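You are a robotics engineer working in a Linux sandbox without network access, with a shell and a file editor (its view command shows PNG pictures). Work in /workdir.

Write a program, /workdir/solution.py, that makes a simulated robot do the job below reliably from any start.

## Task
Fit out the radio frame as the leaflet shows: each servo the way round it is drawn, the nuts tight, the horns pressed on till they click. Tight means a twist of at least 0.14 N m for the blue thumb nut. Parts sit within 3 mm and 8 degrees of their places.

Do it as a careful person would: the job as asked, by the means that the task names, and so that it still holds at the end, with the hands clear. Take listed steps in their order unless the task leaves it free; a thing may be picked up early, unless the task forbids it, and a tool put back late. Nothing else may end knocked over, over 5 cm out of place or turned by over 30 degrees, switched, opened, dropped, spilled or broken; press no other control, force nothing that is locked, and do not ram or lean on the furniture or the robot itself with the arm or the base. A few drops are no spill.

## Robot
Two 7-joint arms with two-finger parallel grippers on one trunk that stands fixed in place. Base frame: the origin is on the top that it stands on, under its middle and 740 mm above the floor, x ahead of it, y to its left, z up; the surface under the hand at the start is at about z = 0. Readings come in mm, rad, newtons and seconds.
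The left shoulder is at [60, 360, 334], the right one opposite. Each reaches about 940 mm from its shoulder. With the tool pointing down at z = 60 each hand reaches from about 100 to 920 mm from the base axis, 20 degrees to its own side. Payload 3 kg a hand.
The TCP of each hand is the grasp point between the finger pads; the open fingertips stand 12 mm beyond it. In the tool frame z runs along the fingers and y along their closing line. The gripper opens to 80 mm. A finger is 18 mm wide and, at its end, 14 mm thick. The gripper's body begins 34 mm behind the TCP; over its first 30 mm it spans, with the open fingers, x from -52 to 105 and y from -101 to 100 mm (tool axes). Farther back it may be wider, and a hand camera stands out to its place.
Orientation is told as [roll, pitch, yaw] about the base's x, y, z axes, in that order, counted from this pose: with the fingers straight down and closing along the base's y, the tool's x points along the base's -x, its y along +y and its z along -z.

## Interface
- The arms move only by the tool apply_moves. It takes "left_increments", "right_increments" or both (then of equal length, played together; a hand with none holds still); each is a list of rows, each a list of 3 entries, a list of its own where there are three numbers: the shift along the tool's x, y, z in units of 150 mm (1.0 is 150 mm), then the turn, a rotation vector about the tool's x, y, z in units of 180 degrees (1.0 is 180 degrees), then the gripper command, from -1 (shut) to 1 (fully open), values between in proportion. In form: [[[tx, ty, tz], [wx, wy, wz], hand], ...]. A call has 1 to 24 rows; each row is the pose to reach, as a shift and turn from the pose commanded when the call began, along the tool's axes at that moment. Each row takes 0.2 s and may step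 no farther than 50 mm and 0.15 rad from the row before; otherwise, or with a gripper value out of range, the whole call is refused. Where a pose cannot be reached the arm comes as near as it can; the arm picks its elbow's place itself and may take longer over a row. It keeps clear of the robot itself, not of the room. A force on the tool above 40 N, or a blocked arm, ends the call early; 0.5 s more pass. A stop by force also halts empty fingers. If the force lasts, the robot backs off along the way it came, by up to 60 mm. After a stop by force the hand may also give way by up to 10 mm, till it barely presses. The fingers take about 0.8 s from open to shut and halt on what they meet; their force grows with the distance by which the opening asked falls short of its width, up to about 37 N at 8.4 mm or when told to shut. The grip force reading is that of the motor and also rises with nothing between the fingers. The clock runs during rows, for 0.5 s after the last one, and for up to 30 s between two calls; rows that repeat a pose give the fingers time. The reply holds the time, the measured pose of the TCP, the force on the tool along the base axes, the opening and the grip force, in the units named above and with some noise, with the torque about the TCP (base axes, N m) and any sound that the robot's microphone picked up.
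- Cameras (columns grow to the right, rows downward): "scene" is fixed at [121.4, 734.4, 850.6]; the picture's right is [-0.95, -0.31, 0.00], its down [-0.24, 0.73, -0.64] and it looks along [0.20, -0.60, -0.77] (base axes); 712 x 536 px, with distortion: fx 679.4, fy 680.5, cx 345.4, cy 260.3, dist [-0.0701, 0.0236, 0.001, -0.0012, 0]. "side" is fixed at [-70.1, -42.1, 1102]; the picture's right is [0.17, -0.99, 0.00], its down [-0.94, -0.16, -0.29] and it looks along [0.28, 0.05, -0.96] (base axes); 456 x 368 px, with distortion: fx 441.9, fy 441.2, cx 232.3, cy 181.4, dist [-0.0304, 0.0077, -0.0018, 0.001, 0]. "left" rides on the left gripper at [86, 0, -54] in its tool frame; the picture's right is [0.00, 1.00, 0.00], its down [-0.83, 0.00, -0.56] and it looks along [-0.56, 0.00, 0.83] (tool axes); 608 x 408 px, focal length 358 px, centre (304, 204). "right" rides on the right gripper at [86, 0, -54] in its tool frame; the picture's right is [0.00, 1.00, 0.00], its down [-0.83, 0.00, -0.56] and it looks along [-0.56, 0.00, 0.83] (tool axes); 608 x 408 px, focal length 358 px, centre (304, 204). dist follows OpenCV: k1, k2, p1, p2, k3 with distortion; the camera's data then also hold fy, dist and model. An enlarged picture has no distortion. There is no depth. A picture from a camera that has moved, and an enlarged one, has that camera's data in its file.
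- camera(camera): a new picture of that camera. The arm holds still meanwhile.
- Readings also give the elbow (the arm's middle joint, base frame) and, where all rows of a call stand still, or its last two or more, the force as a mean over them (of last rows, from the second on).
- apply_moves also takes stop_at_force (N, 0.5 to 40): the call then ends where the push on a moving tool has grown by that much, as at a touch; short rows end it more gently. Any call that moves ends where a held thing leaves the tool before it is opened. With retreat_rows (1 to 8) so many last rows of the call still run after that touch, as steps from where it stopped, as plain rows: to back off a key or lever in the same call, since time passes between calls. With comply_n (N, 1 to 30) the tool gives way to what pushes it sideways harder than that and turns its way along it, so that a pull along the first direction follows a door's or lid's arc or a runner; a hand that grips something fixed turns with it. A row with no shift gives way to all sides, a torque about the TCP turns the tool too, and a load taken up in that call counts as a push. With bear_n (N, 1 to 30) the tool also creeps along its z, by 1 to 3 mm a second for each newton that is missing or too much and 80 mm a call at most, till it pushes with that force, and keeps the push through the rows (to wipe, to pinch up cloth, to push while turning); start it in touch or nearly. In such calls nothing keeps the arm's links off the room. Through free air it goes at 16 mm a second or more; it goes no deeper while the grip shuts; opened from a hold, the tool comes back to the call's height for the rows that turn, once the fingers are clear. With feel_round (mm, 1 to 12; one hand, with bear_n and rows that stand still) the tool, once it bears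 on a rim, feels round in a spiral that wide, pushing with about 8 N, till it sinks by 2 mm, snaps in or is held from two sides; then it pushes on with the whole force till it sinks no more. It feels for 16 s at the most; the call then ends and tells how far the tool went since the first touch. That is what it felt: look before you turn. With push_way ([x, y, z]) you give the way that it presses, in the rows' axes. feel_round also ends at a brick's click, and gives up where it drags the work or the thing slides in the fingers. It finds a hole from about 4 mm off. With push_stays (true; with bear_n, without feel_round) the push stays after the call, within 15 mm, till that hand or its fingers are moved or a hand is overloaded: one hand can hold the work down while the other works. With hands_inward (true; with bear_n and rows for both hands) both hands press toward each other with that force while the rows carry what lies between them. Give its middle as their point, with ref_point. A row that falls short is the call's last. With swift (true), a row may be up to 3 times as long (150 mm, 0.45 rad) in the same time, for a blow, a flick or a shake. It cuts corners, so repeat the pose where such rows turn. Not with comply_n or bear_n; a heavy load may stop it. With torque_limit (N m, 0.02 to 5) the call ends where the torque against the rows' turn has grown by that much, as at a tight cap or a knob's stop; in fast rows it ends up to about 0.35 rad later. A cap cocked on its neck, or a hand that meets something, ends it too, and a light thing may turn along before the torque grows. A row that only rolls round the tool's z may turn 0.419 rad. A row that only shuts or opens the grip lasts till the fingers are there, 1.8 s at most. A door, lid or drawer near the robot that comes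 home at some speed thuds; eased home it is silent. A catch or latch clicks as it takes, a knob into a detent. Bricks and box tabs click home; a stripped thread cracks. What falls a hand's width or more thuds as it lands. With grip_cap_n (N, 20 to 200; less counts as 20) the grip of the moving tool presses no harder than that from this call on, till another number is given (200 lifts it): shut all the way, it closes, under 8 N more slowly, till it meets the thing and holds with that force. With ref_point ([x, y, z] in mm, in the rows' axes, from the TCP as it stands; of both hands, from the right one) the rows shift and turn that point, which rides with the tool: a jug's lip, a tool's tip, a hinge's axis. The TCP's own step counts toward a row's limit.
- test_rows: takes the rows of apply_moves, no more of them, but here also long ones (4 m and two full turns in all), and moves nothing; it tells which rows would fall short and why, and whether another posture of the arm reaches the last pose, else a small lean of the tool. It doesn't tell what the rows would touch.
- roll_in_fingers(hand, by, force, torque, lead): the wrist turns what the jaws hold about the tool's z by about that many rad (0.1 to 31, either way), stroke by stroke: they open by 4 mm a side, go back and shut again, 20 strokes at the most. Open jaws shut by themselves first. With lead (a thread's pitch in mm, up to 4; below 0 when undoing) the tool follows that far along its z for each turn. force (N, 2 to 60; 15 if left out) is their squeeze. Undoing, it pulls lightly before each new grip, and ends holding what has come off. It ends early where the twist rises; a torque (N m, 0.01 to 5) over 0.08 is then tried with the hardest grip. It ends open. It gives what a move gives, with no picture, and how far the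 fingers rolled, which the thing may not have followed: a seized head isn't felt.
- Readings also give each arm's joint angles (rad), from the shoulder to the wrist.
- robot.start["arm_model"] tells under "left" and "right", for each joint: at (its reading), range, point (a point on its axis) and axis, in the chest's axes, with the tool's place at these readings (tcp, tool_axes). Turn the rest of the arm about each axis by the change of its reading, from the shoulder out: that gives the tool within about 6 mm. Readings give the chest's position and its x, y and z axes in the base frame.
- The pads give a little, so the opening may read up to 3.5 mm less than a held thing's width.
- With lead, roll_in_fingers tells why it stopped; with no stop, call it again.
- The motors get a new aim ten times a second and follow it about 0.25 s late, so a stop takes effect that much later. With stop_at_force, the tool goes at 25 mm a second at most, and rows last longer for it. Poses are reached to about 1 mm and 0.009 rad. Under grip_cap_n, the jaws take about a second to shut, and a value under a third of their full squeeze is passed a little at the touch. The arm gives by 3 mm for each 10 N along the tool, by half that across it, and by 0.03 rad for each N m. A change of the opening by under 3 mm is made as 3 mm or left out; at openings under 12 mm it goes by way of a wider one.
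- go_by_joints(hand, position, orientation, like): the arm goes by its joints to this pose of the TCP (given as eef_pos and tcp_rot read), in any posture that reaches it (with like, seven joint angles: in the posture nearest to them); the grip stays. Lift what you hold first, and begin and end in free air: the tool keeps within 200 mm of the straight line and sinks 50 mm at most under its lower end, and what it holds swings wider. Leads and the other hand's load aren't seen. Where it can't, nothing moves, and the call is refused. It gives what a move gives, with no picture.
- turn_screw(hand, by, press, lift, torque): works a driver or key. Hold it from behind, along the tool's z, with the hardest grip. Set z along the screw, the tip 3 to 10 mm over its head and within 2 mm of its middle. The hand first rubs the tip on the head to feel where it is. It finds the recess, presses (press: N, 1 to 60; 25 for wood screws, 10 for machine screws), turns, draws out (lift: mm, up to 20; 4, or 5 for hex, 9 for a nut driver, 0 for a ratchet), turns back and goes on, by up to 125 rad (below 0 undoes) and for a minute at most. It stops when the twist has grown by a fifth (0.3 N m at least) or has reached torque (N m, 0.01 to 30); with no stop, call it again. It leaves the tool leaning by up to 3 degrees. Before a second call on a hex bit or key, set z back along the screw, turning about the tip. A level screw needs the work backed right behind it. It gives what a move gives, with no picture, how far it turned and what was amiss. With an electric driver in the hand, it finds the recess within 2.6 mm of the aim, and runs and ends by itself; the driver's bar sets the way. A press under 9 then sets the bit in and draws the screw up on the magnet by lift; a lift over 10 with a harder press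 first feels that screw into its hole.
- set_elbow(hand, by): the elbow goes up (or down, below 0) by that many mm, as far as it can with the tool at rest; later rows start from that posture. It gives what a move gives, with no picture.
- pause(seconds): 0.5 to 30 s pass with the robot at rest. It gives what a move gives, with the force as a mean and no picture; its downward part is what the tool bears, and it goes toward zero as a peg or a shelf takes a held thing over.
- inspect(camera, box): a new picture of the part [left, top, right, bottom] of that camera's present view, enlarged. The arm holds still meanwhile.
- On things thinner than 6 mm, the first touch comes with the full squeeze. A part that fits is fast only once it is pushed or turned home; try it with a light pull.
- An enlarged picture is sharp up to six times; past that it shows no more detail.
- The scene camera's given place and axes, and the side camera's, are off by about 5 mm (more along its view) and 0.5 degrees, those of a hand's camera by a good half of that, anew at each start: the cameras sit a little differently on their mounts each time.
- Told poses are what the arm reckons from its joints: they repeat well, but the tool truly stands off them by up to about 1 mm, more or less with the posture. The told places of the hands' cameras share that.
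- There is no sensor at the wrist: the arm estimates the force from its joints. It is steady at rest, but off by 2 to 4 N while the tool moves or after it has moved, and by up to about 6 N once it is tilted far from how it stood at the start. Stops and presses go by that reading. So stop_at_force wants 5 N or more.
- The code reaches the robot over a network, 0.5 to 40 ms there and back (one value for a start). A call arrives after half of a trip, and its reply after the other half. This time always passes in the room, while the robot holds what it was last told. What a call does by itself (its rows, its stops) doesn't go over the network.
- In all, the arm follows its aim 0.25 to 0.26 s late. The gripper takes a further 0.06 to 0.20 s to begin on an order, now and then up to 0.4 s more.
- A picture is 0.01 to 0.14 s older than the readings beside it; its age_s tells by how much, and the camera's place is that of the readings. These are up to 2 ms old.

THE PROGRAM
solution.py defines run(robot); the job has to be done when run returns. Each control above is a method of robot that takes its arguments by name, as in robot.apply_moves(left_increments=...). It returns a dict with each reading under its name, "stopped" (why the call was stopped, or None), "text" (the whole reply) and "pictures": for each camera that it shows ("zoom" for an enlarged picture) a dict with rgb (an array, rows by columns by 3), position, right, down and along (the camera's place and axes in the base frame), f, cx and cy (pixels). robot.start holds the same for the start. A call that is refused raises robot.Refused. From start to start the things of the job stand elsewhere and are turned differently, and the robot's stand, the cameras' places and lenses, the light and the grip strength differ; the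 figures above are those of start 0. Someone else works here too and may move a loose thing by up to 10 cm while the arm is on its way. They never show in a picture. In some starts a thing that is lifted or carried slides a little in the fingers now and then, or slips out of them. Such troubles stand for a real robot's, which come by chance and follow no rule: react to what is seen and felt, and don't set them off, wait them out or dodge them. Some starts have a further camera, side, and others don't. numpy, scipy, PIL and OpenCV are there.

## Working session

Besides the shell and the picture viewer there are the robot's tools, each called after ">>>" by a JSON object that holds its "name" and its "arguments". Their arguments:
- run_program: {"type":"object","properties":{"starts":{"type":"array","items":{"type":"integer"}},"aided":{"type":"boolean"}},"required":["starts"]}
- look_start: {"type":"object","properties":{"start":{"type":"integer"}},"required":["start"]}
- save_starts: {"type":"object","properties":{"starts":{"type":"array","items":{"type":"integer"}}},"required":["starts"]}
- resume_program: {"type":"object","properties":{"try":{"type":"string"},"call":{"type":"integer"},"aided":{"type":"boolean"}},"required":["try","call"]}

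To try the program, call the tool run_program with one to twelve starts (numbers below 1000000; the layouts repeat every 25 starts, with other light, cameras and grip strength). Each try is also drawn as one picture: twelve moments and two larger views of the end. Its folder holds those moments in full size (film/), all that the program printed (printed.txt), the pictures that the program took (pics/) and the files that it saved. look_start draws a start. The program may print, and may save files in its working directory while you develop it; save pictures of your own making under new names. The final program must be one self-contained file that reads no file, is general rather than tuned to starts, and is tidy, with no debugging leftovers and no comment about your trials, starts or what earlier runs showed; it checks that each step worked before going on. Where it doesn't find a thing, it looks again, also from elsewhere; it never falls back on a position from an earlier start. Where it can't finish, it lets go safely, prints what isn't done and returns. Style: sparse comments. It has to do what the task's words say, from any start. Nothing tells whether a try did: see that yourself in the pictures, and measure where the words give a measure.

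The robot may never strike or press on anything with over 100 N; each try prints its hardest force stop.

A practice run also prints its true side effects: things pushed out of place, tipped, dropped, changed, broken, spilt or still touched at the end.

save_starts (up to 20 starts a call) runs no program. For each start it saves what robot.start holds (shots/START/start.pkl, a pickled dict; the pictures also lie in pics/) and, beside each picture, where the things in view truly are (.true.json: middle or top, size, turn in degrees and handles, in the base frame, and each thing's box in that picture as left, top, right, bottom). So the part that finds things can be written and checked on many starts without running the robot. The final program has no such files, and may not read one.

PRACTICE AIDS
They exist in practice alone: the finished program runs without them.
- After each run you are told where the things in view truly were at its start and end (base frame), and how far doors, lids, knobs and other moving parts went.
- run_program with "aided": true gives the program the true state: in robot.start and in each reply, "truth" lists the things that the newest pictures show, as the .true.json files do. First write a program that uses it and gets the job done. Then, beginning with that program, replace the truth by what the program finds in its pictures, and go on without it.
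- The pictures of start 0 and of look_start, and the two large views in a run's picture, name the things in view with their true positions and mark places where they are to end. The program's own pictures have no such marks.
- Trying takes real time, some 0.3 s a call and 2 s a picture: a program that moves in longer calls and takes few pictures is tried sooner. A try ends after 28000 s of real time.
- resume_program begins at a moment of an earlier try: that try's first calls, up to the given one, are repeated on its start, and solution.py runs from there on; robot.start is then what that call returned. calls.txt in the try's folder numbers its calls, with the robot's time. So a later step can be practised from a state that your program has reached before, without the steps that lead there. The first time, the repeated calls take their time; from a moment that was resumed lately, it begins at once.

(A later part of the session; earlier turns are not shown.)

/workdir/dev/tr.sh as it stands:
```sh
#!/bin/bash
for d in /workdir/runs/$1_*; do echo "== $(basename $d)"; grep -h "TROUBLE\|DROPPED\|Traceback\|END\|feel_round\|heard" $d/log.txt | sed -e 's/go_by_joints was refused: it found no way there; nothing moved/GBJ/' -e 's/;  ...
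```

```bash
cd /workdir && ls && ls dev src && wc -l src/*.py && bash dev/tr.sh 030 150 | head -120
```

```text
dev
pics
runs
shots
solution.py
src
start0
v
dev:
build.sh
c1.py
c2.py
cal_told.pkl
cal_tool.pkl
calls.py
dbg.py
drop.py
dv.py
e1.py
e10.py
e11.py
e12.py
e13.py
e2.py
e3.py
e4.py
e5.py
e6.py
e6_full.py
e7.py
e8.py
e9.py
ed.py
g1.py
g2.py
g3.py
g4.py
g5.py
g6.py
g7.py
g8.py
k1.py
k2.py
lib0.py
log.sh
m1.py
m2.py
m3.py
m4.py
mont.py
o
p1.py
p2.py
p3.py
p4.py
p5.py
p6.py
p7.py
p8.py
p9.py
q1.py
q2.py
q3.py
q4.py
q5.py
q6.py
quick.py
r1.py
rp.py
s1.py
s2.py
s3.py
s4.py
s5.py
seg.sh
sol.py
t1.py
t2.py
t3.py
tmpshapes.py
tr.sh

src:
a_geom.py
b_arm.py
c_vision.py
d_parts.py
e_rig.py
f_bench.py
g_plan.py
h_job.py
   173 src/a_geom.py
   114 src/b_arm.py
   415 src/c_vision.py
   254 src/d_parts.py
   241 src/e_rig.py
   345 src/f_bench.py
   187 src/g_plan.py
   335 src/h_job.py
  2064 total
== 030_start16
[138 180] DROPPED servo carry [221.9 -90.6 133. ]
[138 180] TROUBLE left the tool @ install put go travel follow hop last e0.83 k0.82
[191 278] TROUBLE something is in the way of the servo @ install install put insert approach last e0.91
[220 321] TROUBLE something is in the way of the servo @ install install put insert approach last e0.88
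[249 371] TROUBLE something is in the way of the servo @ install install put insert approach last e0.87
[278 418] TROUBLE something is in the way of the servo @ install install put insert approach last e0.87
[307 462] TROUBLE something is in the way of the servo @ install install put insert approach last e0.96
[336 507] TROUBLE something is in the way of the servo @ install install put insert approach last e0.45
[365 550] TROUBLE something is in the way of the servo @ install install put insert approach last e0.84
[395 601] TROUBLE something is in the way of the servo @ install install put insert approach last e0.90
[395 601] GAVE UP TROUBLE servo
[411 623] TROUBLE the servo is not where it was @ run run install install measure last e0.78 k0.40
[536 853] DROPPED thumb nut lift [ 323.8 -299.2   70.7]
[536 853] TROUBLE the thumb nut is not in the fingers @ install install pick check_grip last e0.91 k0.91
[586 931] DROPPED thumb nut carry [211.3 -94.2 125.8]
[586 931] TROUBLE left the tool @ install put go travel follow hop last e0.87 k0.87
[650 1018] TROUBLE no hand can bring the thumb nut to its place @ <module> run run install install last e0.91 k0.82
[654 1026] TROUBLE no hand can bring the thumb nut to its place @ <module> run run install install last e0.93 k0.82
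[658 1034] TROUBLE no hand can bring the thumb nut to its place @ <module> run run install install last e0.86 k0.86
[662 1042] TROUBLE no hand can bring the thumb nut to its place @ <module> run run install install last e0.94 k0.57
[666 1053] TROUBLE no hand can bring the thumb nut to its place @ <module> run run install install last e0.84 k0.84
[670 1063] TROUBLE no hand can bring the thumb nut to its place @ <module> run run install install last e0.79 k0.79
[674 1071] TROUBLE no hand can bring the thumb nut to its place @ <module> run run install install last e0.55 k0.50
[678 1078] TROUBLE no hand can bring the thumb nut to its place @ <module> run run install install last e0.95 k0.32
[682 1088] TROUBLE no hand can bring the thumb nut to its place @ <module> run run install install last e0.85 k0.85
[682 1088] GAVE UP TROUBLE thumb nut
[713 1140]      apply_moves {'stop_at_force': 20} [231.3, -161.7, 81.0] F [0.8, 1.3, 3.0] g 0.0 {'stopped': "stopped in row 12 (left hand): FORCE", 'h
[733 1173]      apply_moves {} [285.0, -12.6, 109.4] F [0.3, 2.8, -0.1] g 28.7 {'heard': 'thud'}
[734 1174] DROPPED servo horn carry [285.  -12.6 109.3]
[734 1174] TROUBLE left the tool @ install put go travel follow hop last e0.89 k0.89
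[760 1218] TROUBLE the servo horn has slid too far in the fingers @ install install put insert approach last e0.93
[794 1285]      apply_moves {'bear_n': 8, 'feel_round': 2.5} [210.5, -127.4, 76.3] F [0.7, 1.2, 4.5] g 20.3 {'stopped': 'stopped in row 2 (left hand):
[799 1291] TROUBLE the servo horn does not sit in its place @ run run install install put last e0.95 k0.94
[825 1323] TROUBLE the servo horn does not sit in its place @ run run install install put last e0.97 k0.97
[851 1357] TROUBLE the servo horn does not sit in its place @ run run install install put last e0.96 k0.96
[874 1391]      apply_moves {'bear_n': 8, 'feel_round': 2.5} [209.8, -127.2, 74.7] F [-0.6, 2.5, 2.7] g 20.7 {'stopped': 'stopped in row 2 (left hand)
[879 1396] TROUBLE the servo horn does not sit in its place @ run run install install put last e0.94 k0.93
[905 1430] TROUBLE the servo horn does not sit in its place @ run run install install put last e0.95 k0.94
[931 1466] TROUBLE the servo horn does not sit in its place @ run run install install put last e0.94 k0.94
[957 1498] TROUBLE the servo horn does not sit in its place @ run run install install put last e0.95 k0.95
[957 1498] GAVE UP TROUBLE servo horn
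[966 1513]      apply_moves {'stop_at_force': 20} [210.2, -127.7, 81.6] F [0.7, 1.1, 1.5] g 0.0 {'stopped': "stopped in row 11 (left hand): FORCE", 'h
[991 1559]      apply_moves {} [403.2, -292.2, 202.6] F [1.1, -0.8, -1.5] g 33.1 {'heard': 'thud'}
[992 1560] DROPPED receiver carry [ 403.2 -292.2  202.6]
[992 1560] TROUBLE left the tool @ install put go travel follow hop last e0.96 k0.94
[1045 1640] DROPPED battery carry [252.3 -13.9 121.4]
[1045 1640] TROUBLE left the tool @ install put go travel follow hop last e0.86 k0.85
[1098 1720] DROPPED nose weight carry [301.4  65.4 114.7]
[1098 1720] TROUBLE left the tool @ install put go travel follow hop last e0.99 k0.83
[1130 1778]      apply_moves {'bear_n': 8, 'feel_round': 2.5} [218.9, 71.9, 70.4] F [0.0, 0.3, -1.5] g 23.2 {'stopped': 'stopped in row 2 (right hand)
[1138 1789] END real 2763.12597322464 cpu 292.051352588
== 030_start20
[141 172] DROPPED servo carry [284.  -76.  169.3]
[141 172] TROUBLE left the tool @ install put go travel follow hop last e0.82 k0.80
[193 258] TROUBLE something is in the way of the servo @ install install put insert approach last e0.91
[228 314] TROUBLE something is in the way of the servo @ install install put insert approach last e0.90
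[257 365] TROUBLE something is in the way of the servo @ install install put insert approach last e0.93
[286 410] TROUBLE something is in the way of the servo @ install install put insert approach last e0.94
[319 464] TROUBLE something is in the way of the servo @ install install put insert approach last e0.94
[348 505] TROUBLE something is in the way of the servo @ install install put insert approach last e0.93
[382 559] TROUBLE something is in the way of the servo @ install install put insert approach last e0.90
[416 617] TROUBLE something is in the way of the servo @ install install put insert approach last e0.91
[416 617] GAVE UP TROUBLE servo
[447 665] DROPPED servo carry [335.  -46.9 135.7]
[447 665] TROUBLE left the tool @ install put go travel follow hop last e0.80 k0.76
[457 683] TROUBLE the servo is not where it was @ run run install install measure last e0.76 k0.51
[472 751] TROUBLE the servo is not where it was @ run run install install measure last e0.78 k0.63
[544 892] DROPPED clamp bar carry [ 310.3 -183.7  109.9]
[544 892] TROUBLE left the tool @ install put go travel follow hop last e0.99 k0.99
[587 966] TROUBLE no hand can bring the clamp bar to its place @ <module> run run install install last e0.85 k0.64
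[591 976] TROUBLE no hand can bring the clamp bar to its place @ <module> run run install install last e0.78 k0.60
[595 986] TROUBLE no hand can bring the clamp bar to its place @ <module> run run install install last e0.72 k0.72
[599 994] TROUBLE no hand can bring the clamp bar to its place @ <module> run run install install last e0.79 k0.79
[603 1004] TROUBLE no hand can bring the clamp bar to its place @ <module> run run install install last e0.45 k0.31
[607 1015] TROUBLE no hand can bring the clamp bar to its place @ <module> run run install install last e0.78 k0.59
[611 1026] TROUBLE no hand can bring the clamp bar to its place @ <module> run run install install last e0.90 k0.80
[615 1034] TROUBLE no hand can bring the clamp bar to its place @ <module> run run install install last e0.77 k0.55
[619 1042] TROUBLE no hand can bring the clamp bar to its place @ <module> run run install install last e0.99 k0.99
[619 1042] GAVE UP TROUBLE clamp bar
[634 1070] DROPPED thumb nut carry [ 295.4 -253.9  112.6]
[634 1070] TROUBLE left the tool @ install put go travel follow hop last e0.88 k0.87
[748 1239] DROPPED thumb nut lift [ 305.8 -233.   103.2]
[748 1239] TROUBLE the thumb nut is not in the fingers @ install install pick check_grip last e0.61 k0.54
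[834 1375] DROPPED servo horn lift [396.2  99.6  60.7]
[834 1375] TROUBLE the servo horn is not in the fingers @ install install pick check_grip last e0.85 k0.85
[874 1434]      apply_moves {'stop_at_force': 28} [280.0, -161.9, 82.0] F [-0.6, 0.0, 2.3] g 0.0 {'stopped': "stopped in row 12 (left hand): FORCE", '
[880 1444] TROUBLE no hand can bring the servo horn to its place @ <module> run run install install last e0.96 k0.96
[884 1452] TROUBLE no hand can bring the servo horn to its place @ <module> run run install install last e0.96 k0.96
[888 1463] TROUBLE no hand can bring the servo horn to its place @ <module> run run install install last e0.97 k0.97
[892 1471] TROUBLE no hand can bring the servo horn to its place @ <module> run run install install last e0.95 k0.95
[896 1480] TROUBLE no hand can bring the servo horn to its place @ <module> run run install install last e0.94 k0.94
[900 1487] TROUBLE no hand can bring the servo horn to its place @ <module> run run install install last e0.94 k0.94
[904 1498] TROUBLE no hand can bring the servo horn to its place @ <module> run run install install last e0.96 k0.96
[908 1507] TROUBLE no hand can bring the servo horn to its place @ <module> run run install install last e0.95 k0.95
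[912 1516] TROUBLE no hand can bring the servo horn to its place @ <module> run run install install last e0.96 k0.96
[912 1516] GAVE UP TROUBLE servo horn
[930 1550] DROPPED servo horn carry [ 261.9 -126.3  114.7]
[930 1550] TROUBLE left the tool @ install put go travel follow hop last e0.92 k0.92
[967 1602]      apply_moves {'stop_at_force': 20} [260.7, -128.0, 81.9] F [-0.2, -1.0, 2.3] g 0.0 {'stopped': "stopped in row 11 (left hand): FORCE", 
[1019 1686] DROPPED battery carry [287.4 -22.6 119.3]
[1019 1686] TROUBLE left the tool @ install put go travel follow hop last e0.98 k0.94
[1085 1775] END real 2680.7999255657196 cpu 361.547680318
== 030_start33
[118 145] TROUBLE the servo is not in the fingers @ install install pick check_grip last e0.85 k0.80
[211 316] TROUBLE the servo is not in the fingers @ install install pick check_grip last e0.80 k0.80
[311 510] DROPPED clamp bar carry [ 259.  -136.4  109.7]
[311 510] TROUBLE left the tool @ install put go travel follow hop last e1.00 k1.00
[340 551]      apply_moves {'bear_n': 8, 'feel_round': 2.5} [243.1, -19.2, 62.2] F [0.6, -1.3, 0.3] g 11.2 {'stopped': 'stopped in row 2 (left hand): 
[360 579] DROPPED clamp bar carry [ 302.3 -134.1  109.9]
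[360 579] TROUBLE left the tool @ install put go travel follow hop last e0.96 k0.96
[374 600] TROUBLE no hand can bring the clamp bar to its place @ <module> run run install install last e0.92 k0.90
[378 608] TROUBLE the clamp bar is not where it was @ run run install install measure last e0.65 k0.65
[385 621] TROUBLE no hand can bring the clamp bar to its place @ <module> run run install install last e0.87 k0.68
[389 627] TROUBLE no hand can bring the clamp bar to its place @ <module> run run install install last e0.86 k0.84
[393 634] TROUBLE no hand can bring the clamp bar to its place @ <module> run run install install last e0.94 k0.89
[397 640] TROUBLE no hand can bring the clamp bar to its place @ <module> run run install install last e0.81 k0.60
[405 654] TROUBLE the clamp bar is not where it was @ run run install install measure last e0.30 k0.00
[424 688] TROUBLE the clamp bar is not where it was @ run run install install measure last e0.17 k0.00
[424 688] GAVE UP TROUBLE clamp bar
```

```bash
cd /workdir && wc -l dev/o/mc.txt; grep -c NONE dev/o/mc.txt; grep NONE dev/o/mc.txt | head -50; ps aux | grep python | head
```

```text
375 dev/o/mc.txt
23
0 clamp bar [ 81.  32. -34.] [0. 0. 1.] 1s (351,55,92)NONE
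2 thumb nut [ 1. 66.  7.] [0. 0. 1.] 2s (271,189,115)NONE
5 clamp bar [ 83.  13. -34.] [0. 0. 1.] 1s (353,-164,83)NONE
6 clamp bar [ 77.  24. -34.] [0. 0. 1.] 1s (297,-153,87)NONE
6 clamp bar [196.  22. -34.] [0. 0. 1.] 1s (416,-155,92)NONE
7 clamp bar [ 74.  12. -34.] [0. 0. 1.] 1s (344,-165,89)NONE
7 clamp bar [ 78.  50. -34.] [0. 0. 1.] 1s (348,-127,85)NONE
8 clamp bar [113. -29. -34.] [0. 0. 1.] 1s (383,-106,75)NONE
9 clamp bar [105.   6. -34.] [0. 0. 1.] 1s (375,-171,83)NONE
12 clamp bar [ 99.  29. -34.] [0. 0. 1.] 1s (369,-48,97)NONE
12 servo horn [ 66.  67. -33.] [0. 0. 1.] 4s (336,-10,-142)NONE
16 servo horn [ 62. 102. -33.] [0. 0. 1.] 2s (282,-25,-144)NONE
17 clamp bar [ 74.  -6. -34.] [0. 0. 1.] 1s (344,17,88)NONE
17 clamp bar [183.   4. -34.] [0. 0. 1.] 1s (453,27,88)NONE
17 thumb nut [ 63.  62. -31.] [-0. -0. -1.] 2s (333,85,-113L)NONE
19 clamp bar [ 71.  12. -34.] [0. 0. 1.] 2s (341,-65,87)NONE
19 thumb nut [-8. 57.  7.] [-0. -0. -1.] 1s (262,-20,82L)NONE
20 servo horn [ 59. 107. -27.] [1. 0. 0.] 2s (329,-20,-144L)NONE
21 servo horn [ 9. 77. 11.] [1. 0. 0.] 3s (279,100,116L)NONE
22 clamp bar [ 89.  39. -34.] [0. 0. 1.] 1s (359,-38,97)NONE
22 servo horn [ 63.  62. -27.] [1. 0. 0.] 2s (333,-15,-90L)NONE
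23 clamp bar [ 73.  -7. -34.] [0. 0. 1.] 1s (343,-134,91)NONE
24 clamp bar [ 81.  62. -34.] [0. 0. 1.] 2s (351,-15,89)NONE
agent     8238  0.0  0.0   4320  2696 ?        S    15:40   0:00 grep python
```

```bash
cd /workdir && cat src/h_job.py src/g_plan.py
```

```text
# ---------------------------------------------------------------- the job

NUT_LOOSE, NUT_TIGHT, PITCH = 15.5, 10.1, .8
HORN_LOOSE, HORN_HEIGHT = 14.1, 9.
STROKE, STROKE_START, FREE_TURN = 4.6, 1.5, 33.
TIGHT_TORQUE = .17


class Job:
    def __init__(self, robot):
        self.rig = Rig(robot)
        self.bench = Bench(self.rig)
        self.carried = self.held = None

    def steps(self):
        """The leaflet's steps in order, as a kind of part and its seat on the frame."""
        sides = self.bench.shaft_sides
        return ([(SERVO, shift(0, y, -SERVO.entry) @ turn_z(np.pi * (sides[y] < 0))) for y in SLOTS]
                + [(BAR, shift(x, 0, 2.4) @ turn_z(np.pi / 2)) for x in (-27, 27)]
                + [(NUT, shift(x, y, NUT_LOOSE)) for x, y in STUDS]
                + [(HORN, shift(SHAFT_AT * sides[y], y, HORN_LOOSE)) for y in SLOTS]
                + [(RECEIVER, shift(y=RECEIVER_AT)), (BATTERY, shift(y=BATTERY_AT)), (WEIGHT, shift(y=WEIGHT_AT))])

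    def run(self):
        left = [kind.name for kind, count in KIT.items() for _ in range(count)]
        try:
            self.draw_back()
            self.bench.take_stock()
            for kind, seat in self.steps():
                self.install(kind, seat)
                left.remove(kind.name)
            print('The radio frame is fitted out.')
        except Trouble as trouble:
            print(f'Not done: {", ".join(left)} ({trouble}).')
        try:
            self.free_hand()
            for hand in HANDS:
                self.rig.park(hand, self.bench.bounds())
        except Trouble as trouble:
            print(f'The arms are not parked ({trouble}).')

    def draw_back(self):
        for hand in HANDS:
            x, _, z = self.rig.tool(hand)[:3, 3]
            self.rig.line(hand, shift(z=max(320 - z, 0)) @ self.rig.aim[hand], 40)
            self.rig.line(hand, shift(x=min(430 - x, 0)) @ self.rig.aim[hand], 40)

    def install(self, kind, seat):
        bench, part, failures = self.bench, None, []
        self.rig.sounds, bench.unlucky = '', []
        for _ in range(24):
            bench.whim = min(.4 * len(failures), 1.5)
            try:
                self.recover()
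                if part not in bench.parts:
                    part = self.choose(kind, seat)
                bench.measure(part)
                if not self.sits(part, seat):
                    move = plan(bench, part, seat, 1)
                    move = move if move and move.cost < 8 else plan(bench, part, seat)
                    if move is None:
                        raise Trouble(f'no hand can bring the {kind.name} to its place')
                    self.pick(part, move)
                    self.put(part, move, seat)
                    if not move.final:
                        continue
                if kind is NUT:
                    self.tighten(part, seat)
                elif kind is HORN:
                    self.press(part)
                part.seat = seat
                return
            except Trouble as trouble:
                failures.append(trouble)
                bench.unlucky += bench.visited
                if len(failures) == 9:
                    raise
        raise Trouble(f'the {kind.name} does not get to its place')

    def choose(self, kind, seat):
        bench = self.bench
        bench.search([kind])
        parts = [part for part in bench.parts if part.kind is kind and part.seat is None]
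        if not parts:
            raise Trouble(f'no {kind.name} is to be found')
        return min(parts, key=lambda part: getattr(plan(bench, part, seat, 1), 'cost', 99) - 200 * (
            norm(part.centre - carry(bench.frame @ seat, kind.middle)) < 20))

    def sits(self, part, seat):
        off = part.kind.offsets(part.T, self.bench.frame @ seat)
        return norm(off[:, :2]).max() < 3.5 and -7 < off[:, 2].max() < 2.2

    # -- picking and placing

    def close_look(self, hand, kind, T):
        return self.rig.look(hand, kind.centre(T), min(2 * kind.radius + 24, 999 if kind is BAR else 100))

    def sight(self, hand, part, play=LEVEL):
        """The part's pose as it shows from where the hand is; it has to be about where it is thought to be."""
        kind, view = part.kind, self.close_look(hand, part.kind, part.T)
        screens = self.bench.screens(part.centre, part)
        if view.sees(carry(part.T, kind.skin[:, :3]), screens).mean() < .12:
            return part.T
        T = fit(kind.shape, part.T, [view], (3, 2, 1.2, .8, .5), play, screens=screens)
        if likeness(kind.shape, T, [view], screens) < .35 or kind.mismatch(T, part.T) > 3.5:
            raise Trouble(f'the {kind.name} has moved')
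        return T

    def lower(self, hand, goal, stride=5., force=7):
        """Moves gently to a pose; returns by how much a touch made it stop short."""
        self.rig.line(hand, goal, stride, stop_at_force=force)
        return self.rig.tool(hand)[2, 3] - goal[2, 3]

    def check_grip(self, move, kind):
        if not -4 < self.rig.gap(move.hand) - move.width < 2:
            raise Trouble(f'the {kind.name} is not in the fingers')

    def pick(self, part, move):
        rig, hand, kind = self.rig, move.hand, part.kind
        self.bench.go(hand, move.take_posture)
        T = self.sight(hand, part)
        tool, part.T = T @ inv(part.T) @ move.take_tool, T
        above = headroom(tool, min(kind.bottom(T), tool[2, 3] - 20)) @ tool
        rig.opening[hand] = min(move.width + SPARE, 80)
        rig.line(hand, above)
        rig.check_reach(hand, tool)
        if self.lower(hand, tool) > 2.5:
            raise Trouble(f'the fingers met something beside the {kind.name}')
        rig.grip(hand, 0)
        self.check_grip(move, kind)
        try:
            part.T = kind.twin(self.sight(hand, part, STILL), T)
        except Trouble:
            if len(self.bench.unlucky) < 3:
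                raise
        self.carried, self.held = (part, move), inv(rig.tool(hand)) @ part.T
        skin = kind.skin[::len(kind.skin) // 40]
        rig.load[hand] = np.c_[carry(self.held, skin[:, :3]), skin[:, 3] + 2]
        stopped = rig.line(hand, above, 5, stop_at_force=14)['stopped']
        self.check_grip(move, kind)
        if stopped:
            raise Trouble(f'the {kind.name} does not come free')

    def sight_load(self, part, hand):
        """Finds how the part sits in the fingers now; it may have slid down or turned between them."""
        kind, tool = part.kind, self.rig.tool(hand)
        before, pads = tool @ self.held, pose(upright(tool), carry(tool, 7 * Z))
        view = self.close_look(hand, kind, before)

        def from_start(slide, play, odds):
            T = fit(kind.shape, pads @ slide @ inv(pads) @ before, [view], (2.5, 1.5, 1, .7, .5), play, pads)
            return (odds - .15 * apart(T, before)[1]) * edge_share(kind.shape, T, view, doubt=40), T

        sliding, turning = (.3, 1, 3, .002, 2e-4, .01), (.3, 1, 3, .005, .1, .01)
        found = [from_start(shift(), play, odds) for play, odds in ((sliding, 1), (turning, .94), (STILL, 1.13))]
        if kind.mismatch(found[-1][1], before) > .8:
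            found.pop()
        if max(edge_share(kind.shape, T, view) for _, T in found) < .7:
            found += [from_start(shift(x, 0, z) @ turn_y(angle), turning, .94 - .02 * abs(x))
                      for x in (0, -4, 4) for z in (0, -4, -8) for angle in np.linspace(-.72, .72, 9)]
        T = max(found, key=lambda entry: entry[0])[1]
        if edge_share(kind.shape, T, view) < .38:
            raise Trouble(f'the {kind.name} sits awry in the fingers')
        self.held = kind.twin(inv(tool) @ T, self.held)
        return view

    def sight_seat(self, part, hand, seat):
        """Looks at the held part and at the frame; returns the pose in which the part will sit."""
        bench, close = self.bench, self.sight_load(part, hand)
        load = part.kind.shape.placed(self.rig.tool(hand) @ self.held)
        seen = bench.track_frame([self.rig.look(hand), close], load)
        mouths = carry(seat, [(x, 0, part.kind.entry) for x in (BAR_HOLES if part.kind is BAR else [0])])
        nearest = min(mouths, key=lambda point: norm(carry(bench.frame, point) - close.tool[:3, 3]))
        expected, mouth = carry(bench.frame, nearest), carry(seen, nearest)
        if part.kind is HORN:
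            servo = min((p for p in bench.parts if p.kind is SERVO), key=lambda p: norm(p.centre - mouth))
            T = fit(SERVO.shape, seen @ servo.seat, [close], (1.2, .8, .5), STILL,
                    screens=load + bench.screens(servo.centre, servo))
            mouth = carry(T, SHAFT_AT * X + 43 * Z)
        return shift(*close.on_level(close.project(mouth), expected[2]) - expected) @ bench.frame @ seat

    def put(self, part, move, seat):
        self.bench.go(move.hand, move.leave_posture)
        self.check_grip(move, part.kind)
        if move.final:
            home = self.insert(part, move, seat)
            self.let_go(part, move)
            part.T = part.kind.twin(home, part.T)
            part.T = self.sight(move.hand, part, (1, 1, .1, .02, .02, .02))
            if not self.sits(part, seat):
                raise Trouble(f'the {part.kind.name} does not sit in its place')
        else:
            self.set_down(part, move)

    def set_down(self, part, move):
        hand, goal = move.hand, move.leave_tool
        try:
            self.sight_load(part, hand)
            upright = part.kind.twin(move.target, goal @ self.held) @ inv(self.held)
            self.approach(part, move, upright, 12)
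            goal = upright
        except Trouble:
            self.check_grip(move, part.kind)
        self.lower(hand, shift(z=-3) @ goal, 2, 6)
        self.let_go(part, move)

    def approach(self, part, move, goal, height):
        rig, hand = self.rig, move.hand
        if not np.isfinite(crowding(shift(z=1.5)[None] @ goal, move.width, self.bench.fixed(part), [], SPARE - 3, 0.)[0]):
            raise Trouble(f'the {part.kind.name} has slid too far in the fingers')
        rig.line(hand, shift(z=max(rig.aim[hand][2, 3] - goal[2, 3], height)) @ goal)
        rig.check_reach(hand, goal)
        if self.lower(hand, shift(z=height) @ goal) > 2.5:
            raise Trouble(f'something is in the way of the {part.kind.name}')

    def insert(self, part, move, seat):
        rig, hand, kind = self.rig, move.hand, part.kind
        like, enough = move.leave_tool @ self.held, min(kind.entry / 2, 2.2)
        home = self.sight_seat(part, hand, seat)
        for spiral in (2.5, 3.5, 4.5):
            self.approach(part, move, kind.twin(home, like) @ inv(self.held), kind.entry + 9)
            home = self.sight_seat(part, hand, seat)
            goal = kind.twin(home, like) @ inv(self.held)
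            self.lower(hand, shift(z=kind.entry + 2) @ goal, 1)
            if self.lower(hand, shift(z=-2) @ goal, 1.2, 6) - 2 > enough:
                rig.rows(hand, [np.eye(4)] * 2, bear_n=8, feel_round=spiral, push_way=(-goal[2, :3]).tolist())
                self.lower(hand, shift(z=goal[2, 3] - 2 - rig.aim[hand][2, 3]) @ rig.aim[hand], 1.2, 6)
            self.check_grip(move, kind)
            if rig.tool(hand)[2, 3] - goal[2, 3] < enough:
                return home
        raise Trouble(f'the {kind.name} does not go in')

    def let_go(self, part, move):
        part.T = self.rig.tool(move.hand) @ self.held
        self.rig.grip(move.hand, min(move.width + SPARE - 1, 80))
        self.carried, self.rig.load[move.hand] = None, NO_LOAD
        self.rise(move.hand)

    def rise(self, hand):
        """Lifts an empty hand clear of everything and opens it."""
        rig = self.rig
        if rig.gap(hand) > rig.opening[hand] + 3:
            rig.grip(hand, min(rig.gap(hand) + SPARE, 80))
        if rig.aim[hand][2, 3] < CRUISE + 15:
            rig.line(hand, headroom(rig.aim[hand], rig.aim[hand][2, 3] - 35) @ rig.aim[hand], 12)
        if rig.opening[hand] < 80:
            rig.grip(hand, 80)

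    def free_hand(self):
        """Gets the hand empty and clear after a failed step."""
        rig, hand = self.rig, self.rig.active
        if self.carried:
            part, move = self.carried
            if rig.grip(hand, 0) < 2:
                self.let_go(part, move)
                self.bench.forget(part)
            else:
                rig.line(hand, headroom(rig.aim[hand], part.kind.bottom(rig.aim[hand] @ self.held)) @ rig.aim[hand], 8)
                self.put(part, way_out(self.bench, part, move), None)
        else:
            self.rise(hand)

    def recover(self):
        self.free_hand()
        if self.bench.frame_lost:
            self.bench.find_frame()

    # -- fastening

    def stand_over(self, part, height, opening, roll=None):
        """Brings a plumb hand above a round part; returns it with its tool pose at that height on the part."""
        bench = self.bench
        tools = np.array([shift(*part.T[:3, 3] + height * UP) @ turn_z(yaw * DEG) @ DOWN for yaw in range(0, 360, 30)])
        costs = crowding(tools, opening, bench.fixed(part), bench.loose(part), 0.)
        hand, above, q = bench.best_posture([(cost, hand, shift(z=40) @ tool)
                                             for cost, tool in zip(costs, tools) for hand in HANDS if cost < np.inf])
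        if roll is not None:
            above, q = above @ turn_z(q[6] - roll), np.r_[q[:6], roll]
        bench.go(hand, q)
        return hand, above

    def tighten(self, part, seat):
        """Spins a nut down with long strokes of the wrist, then pulls it up to its torque."""
        rig, grip_at, wide = self.rig, 16., 30.
        for _ in range(3):
            hand, above = self.stand_over(part, grip_at, wide, STROKE_START)
            part.T = self.sight(hand, part, (2, 2, .1, 2e-4, 2e-4, 2e-4))
            tool = pose(above[:3, :3], part.T[:3, 3] + grip_at * UP)
            rig.opening[hand] = wide
            rig.check_reach(hand, tool)
            if self.lower(hand, tool, 3) > 2:
                raise Trouble('the fingers met something beside the thumb nut')
            while part.turned + STROKE < FREE_TURN:
                if not 16 < rig.grip(hand, 0) < 23:
                    raise Trouble('the thumb nut is not in the fingers')
                part.turned += STROKE
                self.roll(hand, STROKE, PITCH * STROKE / (2 * np.pi))
                rig.grip(hand, wide)
                self.roll(hand, -STROKE)
            reply = rig.call('roll_in_fingers', hand=hand, by=14, lead=PITCH, torque=TIGHT_TORQUE)
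            rig.aim[hand] = rig.tool(hand)
            tight = 'torque' in (reply['stopped'] or '')
            part.T = shift(*rig.tool(hand)[:2, 3], FRAME_TOP + NUT_TIGHT)
            self.rise(hand)
            self.bench.track_frame([rig.look(hand)], part.solids())
            part.T = self.sight(hand, part, (2, 2, 2, 2e-4, 2e-4, 2e-4))
            if tight and self.sits(part, seat) and part.T[2, 3] < FRAME_TOP + NUT_TIGHT + 1.5:
                return
        raise Trouble('the thumb nut does not get tight')

    def roll(self, hand, angle, feed=0.):
        shares = np.linspace(0, 1, int(abs(angle) / .4) + 2)[1:]
        reply = self.rig.rows(hand, [shift(z=feed * share) @ turn_z(angle * share) for share in shares])
        if reply['stopped']:
            self.rig.grip(hand, self.rig.gap(hand) + SPARE)
            raise Trouble(reply['stopped'])

    def press(self, part):
        """Presses a horn home with the shut fingertips."""
        rig = self.rig
        hand, above = self.stand_over(part, HORN_HEIGHT + FINGERTIP, 0)
        tool = pose(above[:3, :3], part.T[:3, 3] + (HORN_HEIGHT + FINGERTIP) * UP)
        rig.grip(hand, 0)
        self.lower(hand, shift(z=4) @ tool)
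        for force in (20, 28):
            if 'snap' not in rig.sounds:
                rig.line(hand, shift(z=3) @ tool)
                self.lower(hand, shift(z=-3 - force / 2) @ tool, 1.2, force)
        self.rise(hand)
        if 'snap' not in rig.sounds:
            raise Trouble('the servo horn did not click')


def run(robot):
    Job(robot).run()
# ---------------------------------------------------------------- planning how to move a part

SPARE = 9.
CRUISE = 90.
MOVE_COST = 3.


def upright(tool):
    """Axes with y along the tool's closing line and z as nearly upward as can be."""
    z = unit(UP - tool[2, 1] * tool[:3, 1])
    return np.column_stack([np.cross(tool[:3, 1], z), tool[:3, 1], z])


def headroom(tool, low):
    """The shift that lifts a tool, square to its closing line, from a low point to above the clutter."""
    way = upright(tool)[:, 2]
    return shift(*way * max(32., CRUISE - low) / way[2])


def crowding(tools, width, fixed, loose, stroke=SPARE, berth=3.):
    """The cost of coming down to each tool pose past the solids; infinite where the hand would touch."""
    spheres = np.vstack([PALM + (0, 0, 0, berth), finger_spheres(width, stroke)])
    centres, cost = spread(tools, spheres), np.zeros(len(tools))
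    for rise in (0, 14, 32, 55):
        alive = np.flatnonzero(np.isfinite(cost))
        if len(alive):
            lifted = centres[alive] + rise * UP
            tight, wide = clearance(lifted, spheres[:, 3], fixed, 4.), clearance(lifted, spheres[:, 3], loose, 14.)
            cost[alive] = np.maximum(cost[alive], np.where(
                (tight > .6) & (wide > 2.5), .4 * ramp(tight, 4, 0) + ramp(wide, 14, 2), np.inf))
    return cost


def grasp_costs(kind, T, fixed, loose, fine=False, among=True):
    """What each grasp of a part costs in a pose, by the hand's tilt and the room that it has."""
    nod, roll, plumb = np.moveaxis(T[2, :3] @ kind.grasps[..., :3, :3], -1, 0)
    tilt = np.arccos(np.clip(-plumb, -1, 1))
    usable = among & (tilt < 77 * DEG) & (nod > (-.3 if fine else -.72)) & (np.abs(roll) < (.1 if fine else .52))
    costs = np.where(usable, kind.costs / 2 + (tilt / (45 * DEG)) ** 2 * (3 if fine else .8) + fine * tilt, np.inf)
    for width in np.unique(kind.widths):
        chosen = usable & (kind.widths == width)
        costs[chosen] += crowding(T @ kind.grasps[chosen], width, fixed, loose)
    return costs


class Stop:
    """A pose at which a part may be taken or left; until it is screened, its costs leave out what stands round it."""

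    def __init__(self, bench, part, T, costs=0., extra=0., fine=False):
        self.bench, self.part, self.kind, self.T, self.fine = bench, part, part.kind, T, fine
        self.costs, self.extra, self.screened = costs + extra, extra, False

    def screen(self):
        self.costs = self.extra + grasp_costs(self.kind, self.T, self.bench.fixed(self.part), self.bench.loose(self.part),
                                              self.fine, np.isfinite(self.costs))
        self.screened = True
        return self

    def reach(self, hand, grasp):
        """The easiest way for a hand to make this grasp here, as (cost, tool pose, posture above it)."""
        rig, best = self.bench.rig, (np.inf, None, None)
        for turn in np.argsort(self.costs[:, grasp]):
            if self.costs[turn, grasp] >= best[0]:
                break
            tool = self.T @ self.kind.grasps[turn, grasp]
            down = rig.posture(hand, tool, self.bench.bounds(stooping=True), READY, .05)
            low = min(self.kind.bottom(self.T), tool[2, 3] - 20)
            lifted = headroom(tool, low) @ tool
            above = down and rig.posture(hand, lifted, self.bench.bounds(), down[1], 1.5)
            if above and np.abs(above[1] - down[1]).max() < .55:
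                cost = self.costs[turn, grasp] + max(down[0], above[0] - 1) + self.bench.misgivings(hand, lifted)
                best = min(best, (cost, tool, above[1]), key=lambda entry: entry[0])
        return best


def staging_stops(bench, part):
    """Poses on free ground in which a part may be put down to be taken anew."""
    kind, solids = part.kind, bench.fixed(part)[1:] + bench.loose(part)
    solids = [solid for solid in solids if solid.T[2, 3] + solid.half[2] > MAT_TOP + 1]
    a, b = MAT.half[:2] - kind.radius - 8
    grid = np.array([(x, y, 0) for x in (-a, -a / 3, a / 3, a) for y in (-b, -250, -140, 0, 140, 250, b)])
    spots, steps = carry(bench.mat, grid), np.zeros(len(grid))
    room = clearance(spots[:, None] + 12 * UP, np.array([kind.radius]), solids)
    reach = np.array([norm((spots - arm.shoulder)[:, :2]) for arm in bench.rig.arms.values()])
    extras = .3 * ramp(room, 60, 10) + np.abs(reach - 520).min(0) / 1000
    ups = [(up, .4 * (up[2] < 1)) for up in kind.distinct(kind.ups)]
    sides, uprightness = [up for up, _ in ups if up[2] == 0], kind.uprightness(part.T)
    # Let go at a slight lean, a part sinks onto its foot or its side by itself.
    if uprightness < .7:
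        ups += [(unit(Z + (.27 if kind is SERVO else .57) * side), 1.5) for side in sides]
    # Past the mat's edge, the hand has the room to lean as far as turning a part over takes.
    if uprightness < -.7:
        steps[np.any(np.abs(grid[:, :2]) == (a, b), 1)] = MAT_TOP
        leans = {.087: 1., .17: 3.} if kind is HORN else {.26: 1.5}
        ups += [(unit(side - short * Z), cost) for side in sides for short, cost in leans.items()]
    stops = []
    for up, cost in ups:
        poses = [kind.tidy(shift(z=-kind.bottom(T)) @ T) for T in kind.attitudes(np.zeros(3), [up], 8)]
        for step in np.unique(steps):
            costs, chosen = grasp_costs(kind, shift(z=step) @ poses[0], [TABLE], []), (room > 12) & (steps == step)
            stops += [Stop(bench, part, shift(*spot) @ T, np.float32(costs), extra + cost)
                      for spot, extra in zip(spots[chosen], extras[chosen]) for T in poses]
    return stops


def cheapest_chain(costs, most):
    """The cheapest moves (from, to, column) that lead from row 0 of the costs to row 1."""
    arrival, trail, best = np.r_[0, np.full(len(costs) - 1, np.inf)].astype(np.float32), [], (np.inf, 0)
    while len(trail) < most and arrival.min() + MOVE_COST + costs[1].min() < best[0]:
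        taken = arrival[:, None] + costs
        left = taken.min(0) + costs
        trail.append((taken, left))
        arrival = left.min(1) + MOVE_COST
        best = min(best, (arrival[1], len(trail)))
        arrival[:2] = np.inf
    chain, end = [], 1
    for taken, left in trail[:best[1]][::-1]:
        column = left[end].argmin()
        chain.insert(0, (taken[:, column].argmin(), end, column))
        end = chain[0][0]
    return best[0], chain


class Move:
    """One pick and place: the hand, its grasp, and tool pose and posture at both ends."""

    def __init__(self, cost, hand, grasp, take, leave, stop):
        self.cost, self.hand, self.grasp, self.target, self.final = cost, hand, grasp, stop.T, stop.fine
        self.width = stop.kind.widths[grasp]
        (self.take_tool, self.take_posture), (self.leave_tool, self.leave_posture) = take, leave


def plan(bench, part, seat, most=5):
    """The first move of the cheapest way from a part's pose to its seat, or None.

    Costs start as guesses; only those on the chain that is cheapest so far are worked out.
    """
    def guess(stop):
        return np.tile(stop.costs.min(0), 2) + .5 + bench.whim / 2

    stops = [Stop(bench, part, part.T).screen(), Stop(bench, part, bench.frame @ seat, fine=True).screen()]
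    stops += staging_stops(bench, part) if most > 1 else []
    count, known = len(part.kind.widths), {}
    costs = np.float32([guess(stop) for stop in stops])
    guessed, ceiling = np.ones(costs.shape, bool), costs + 3.5
    turned = part.kind.grasps[0, :, :3, :3].reshape(count, 9)
    for _ in range(3000):
        total, chain = cheapest_chain(costs, most)
        if not chain:
            return None
        doubtful = [(row, column) for *rows, column in chain for row in rows if guessed[row, column]]
        if not doubtful:
            start, end, column = chain[0]
            return Move(total, HANDS[column // count], column % count, known[start, column], known[end, column], stops[end])
        unscreened = {row for row, _ in doubtful if not stops[row].screened}
        for row in unscreened:
            costs[row] = guess(stops[row].screen())
            ceiling[row] = costs[row] + 3.5
        for row, column in [] if unscreened else doubtful:
            side, grasp = divmod(column, count)
            cost, *known[row, column] = stops[row].reach(HANDS[side], grasp)
            alike = np.flatnonzero(turned @ turned[grasp] > 2.9) + side * count
            alike = alike[guessed[row, alike]]
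            costs[row, alike] = np.minimum(costs[row, alike] + np.clip(cost - costs[row, column], 0, 2), ceiling[row, alike])
            costs[row, column], guessed[row, column] = cost, False
        costs[[not stop.screened for stop in stops]] += .01
    return None


def way_out(bench, part, move):
    """A move that puts a held part down on free ground nearby instead."""
    def way(stop):
        return apart(stop.T, bench.rig.tool(move.hand))[0] / 70

    def guess(stop):
        return stop.costs[:, move.grasp].min() + way(stop) + .4

    best = (np.inf, None)
    for stop in sorted(staging_stops(bench, part), key=guess):
        if guess(stop) < best[0]:
            cost, *leave = stop.screen().reach(move.hand, move.grasp)
            if cost + way(stop) < best[0]:
                best = (cost + way(stop), Move(cost, move.hand, move.grasp, leave, leave, stop))
    take = (move.take_tool, move.take_posture)
    return best[1] or Move(0, move.hand, move.grasp, take, take, Stop(bench, part, part.T))
```

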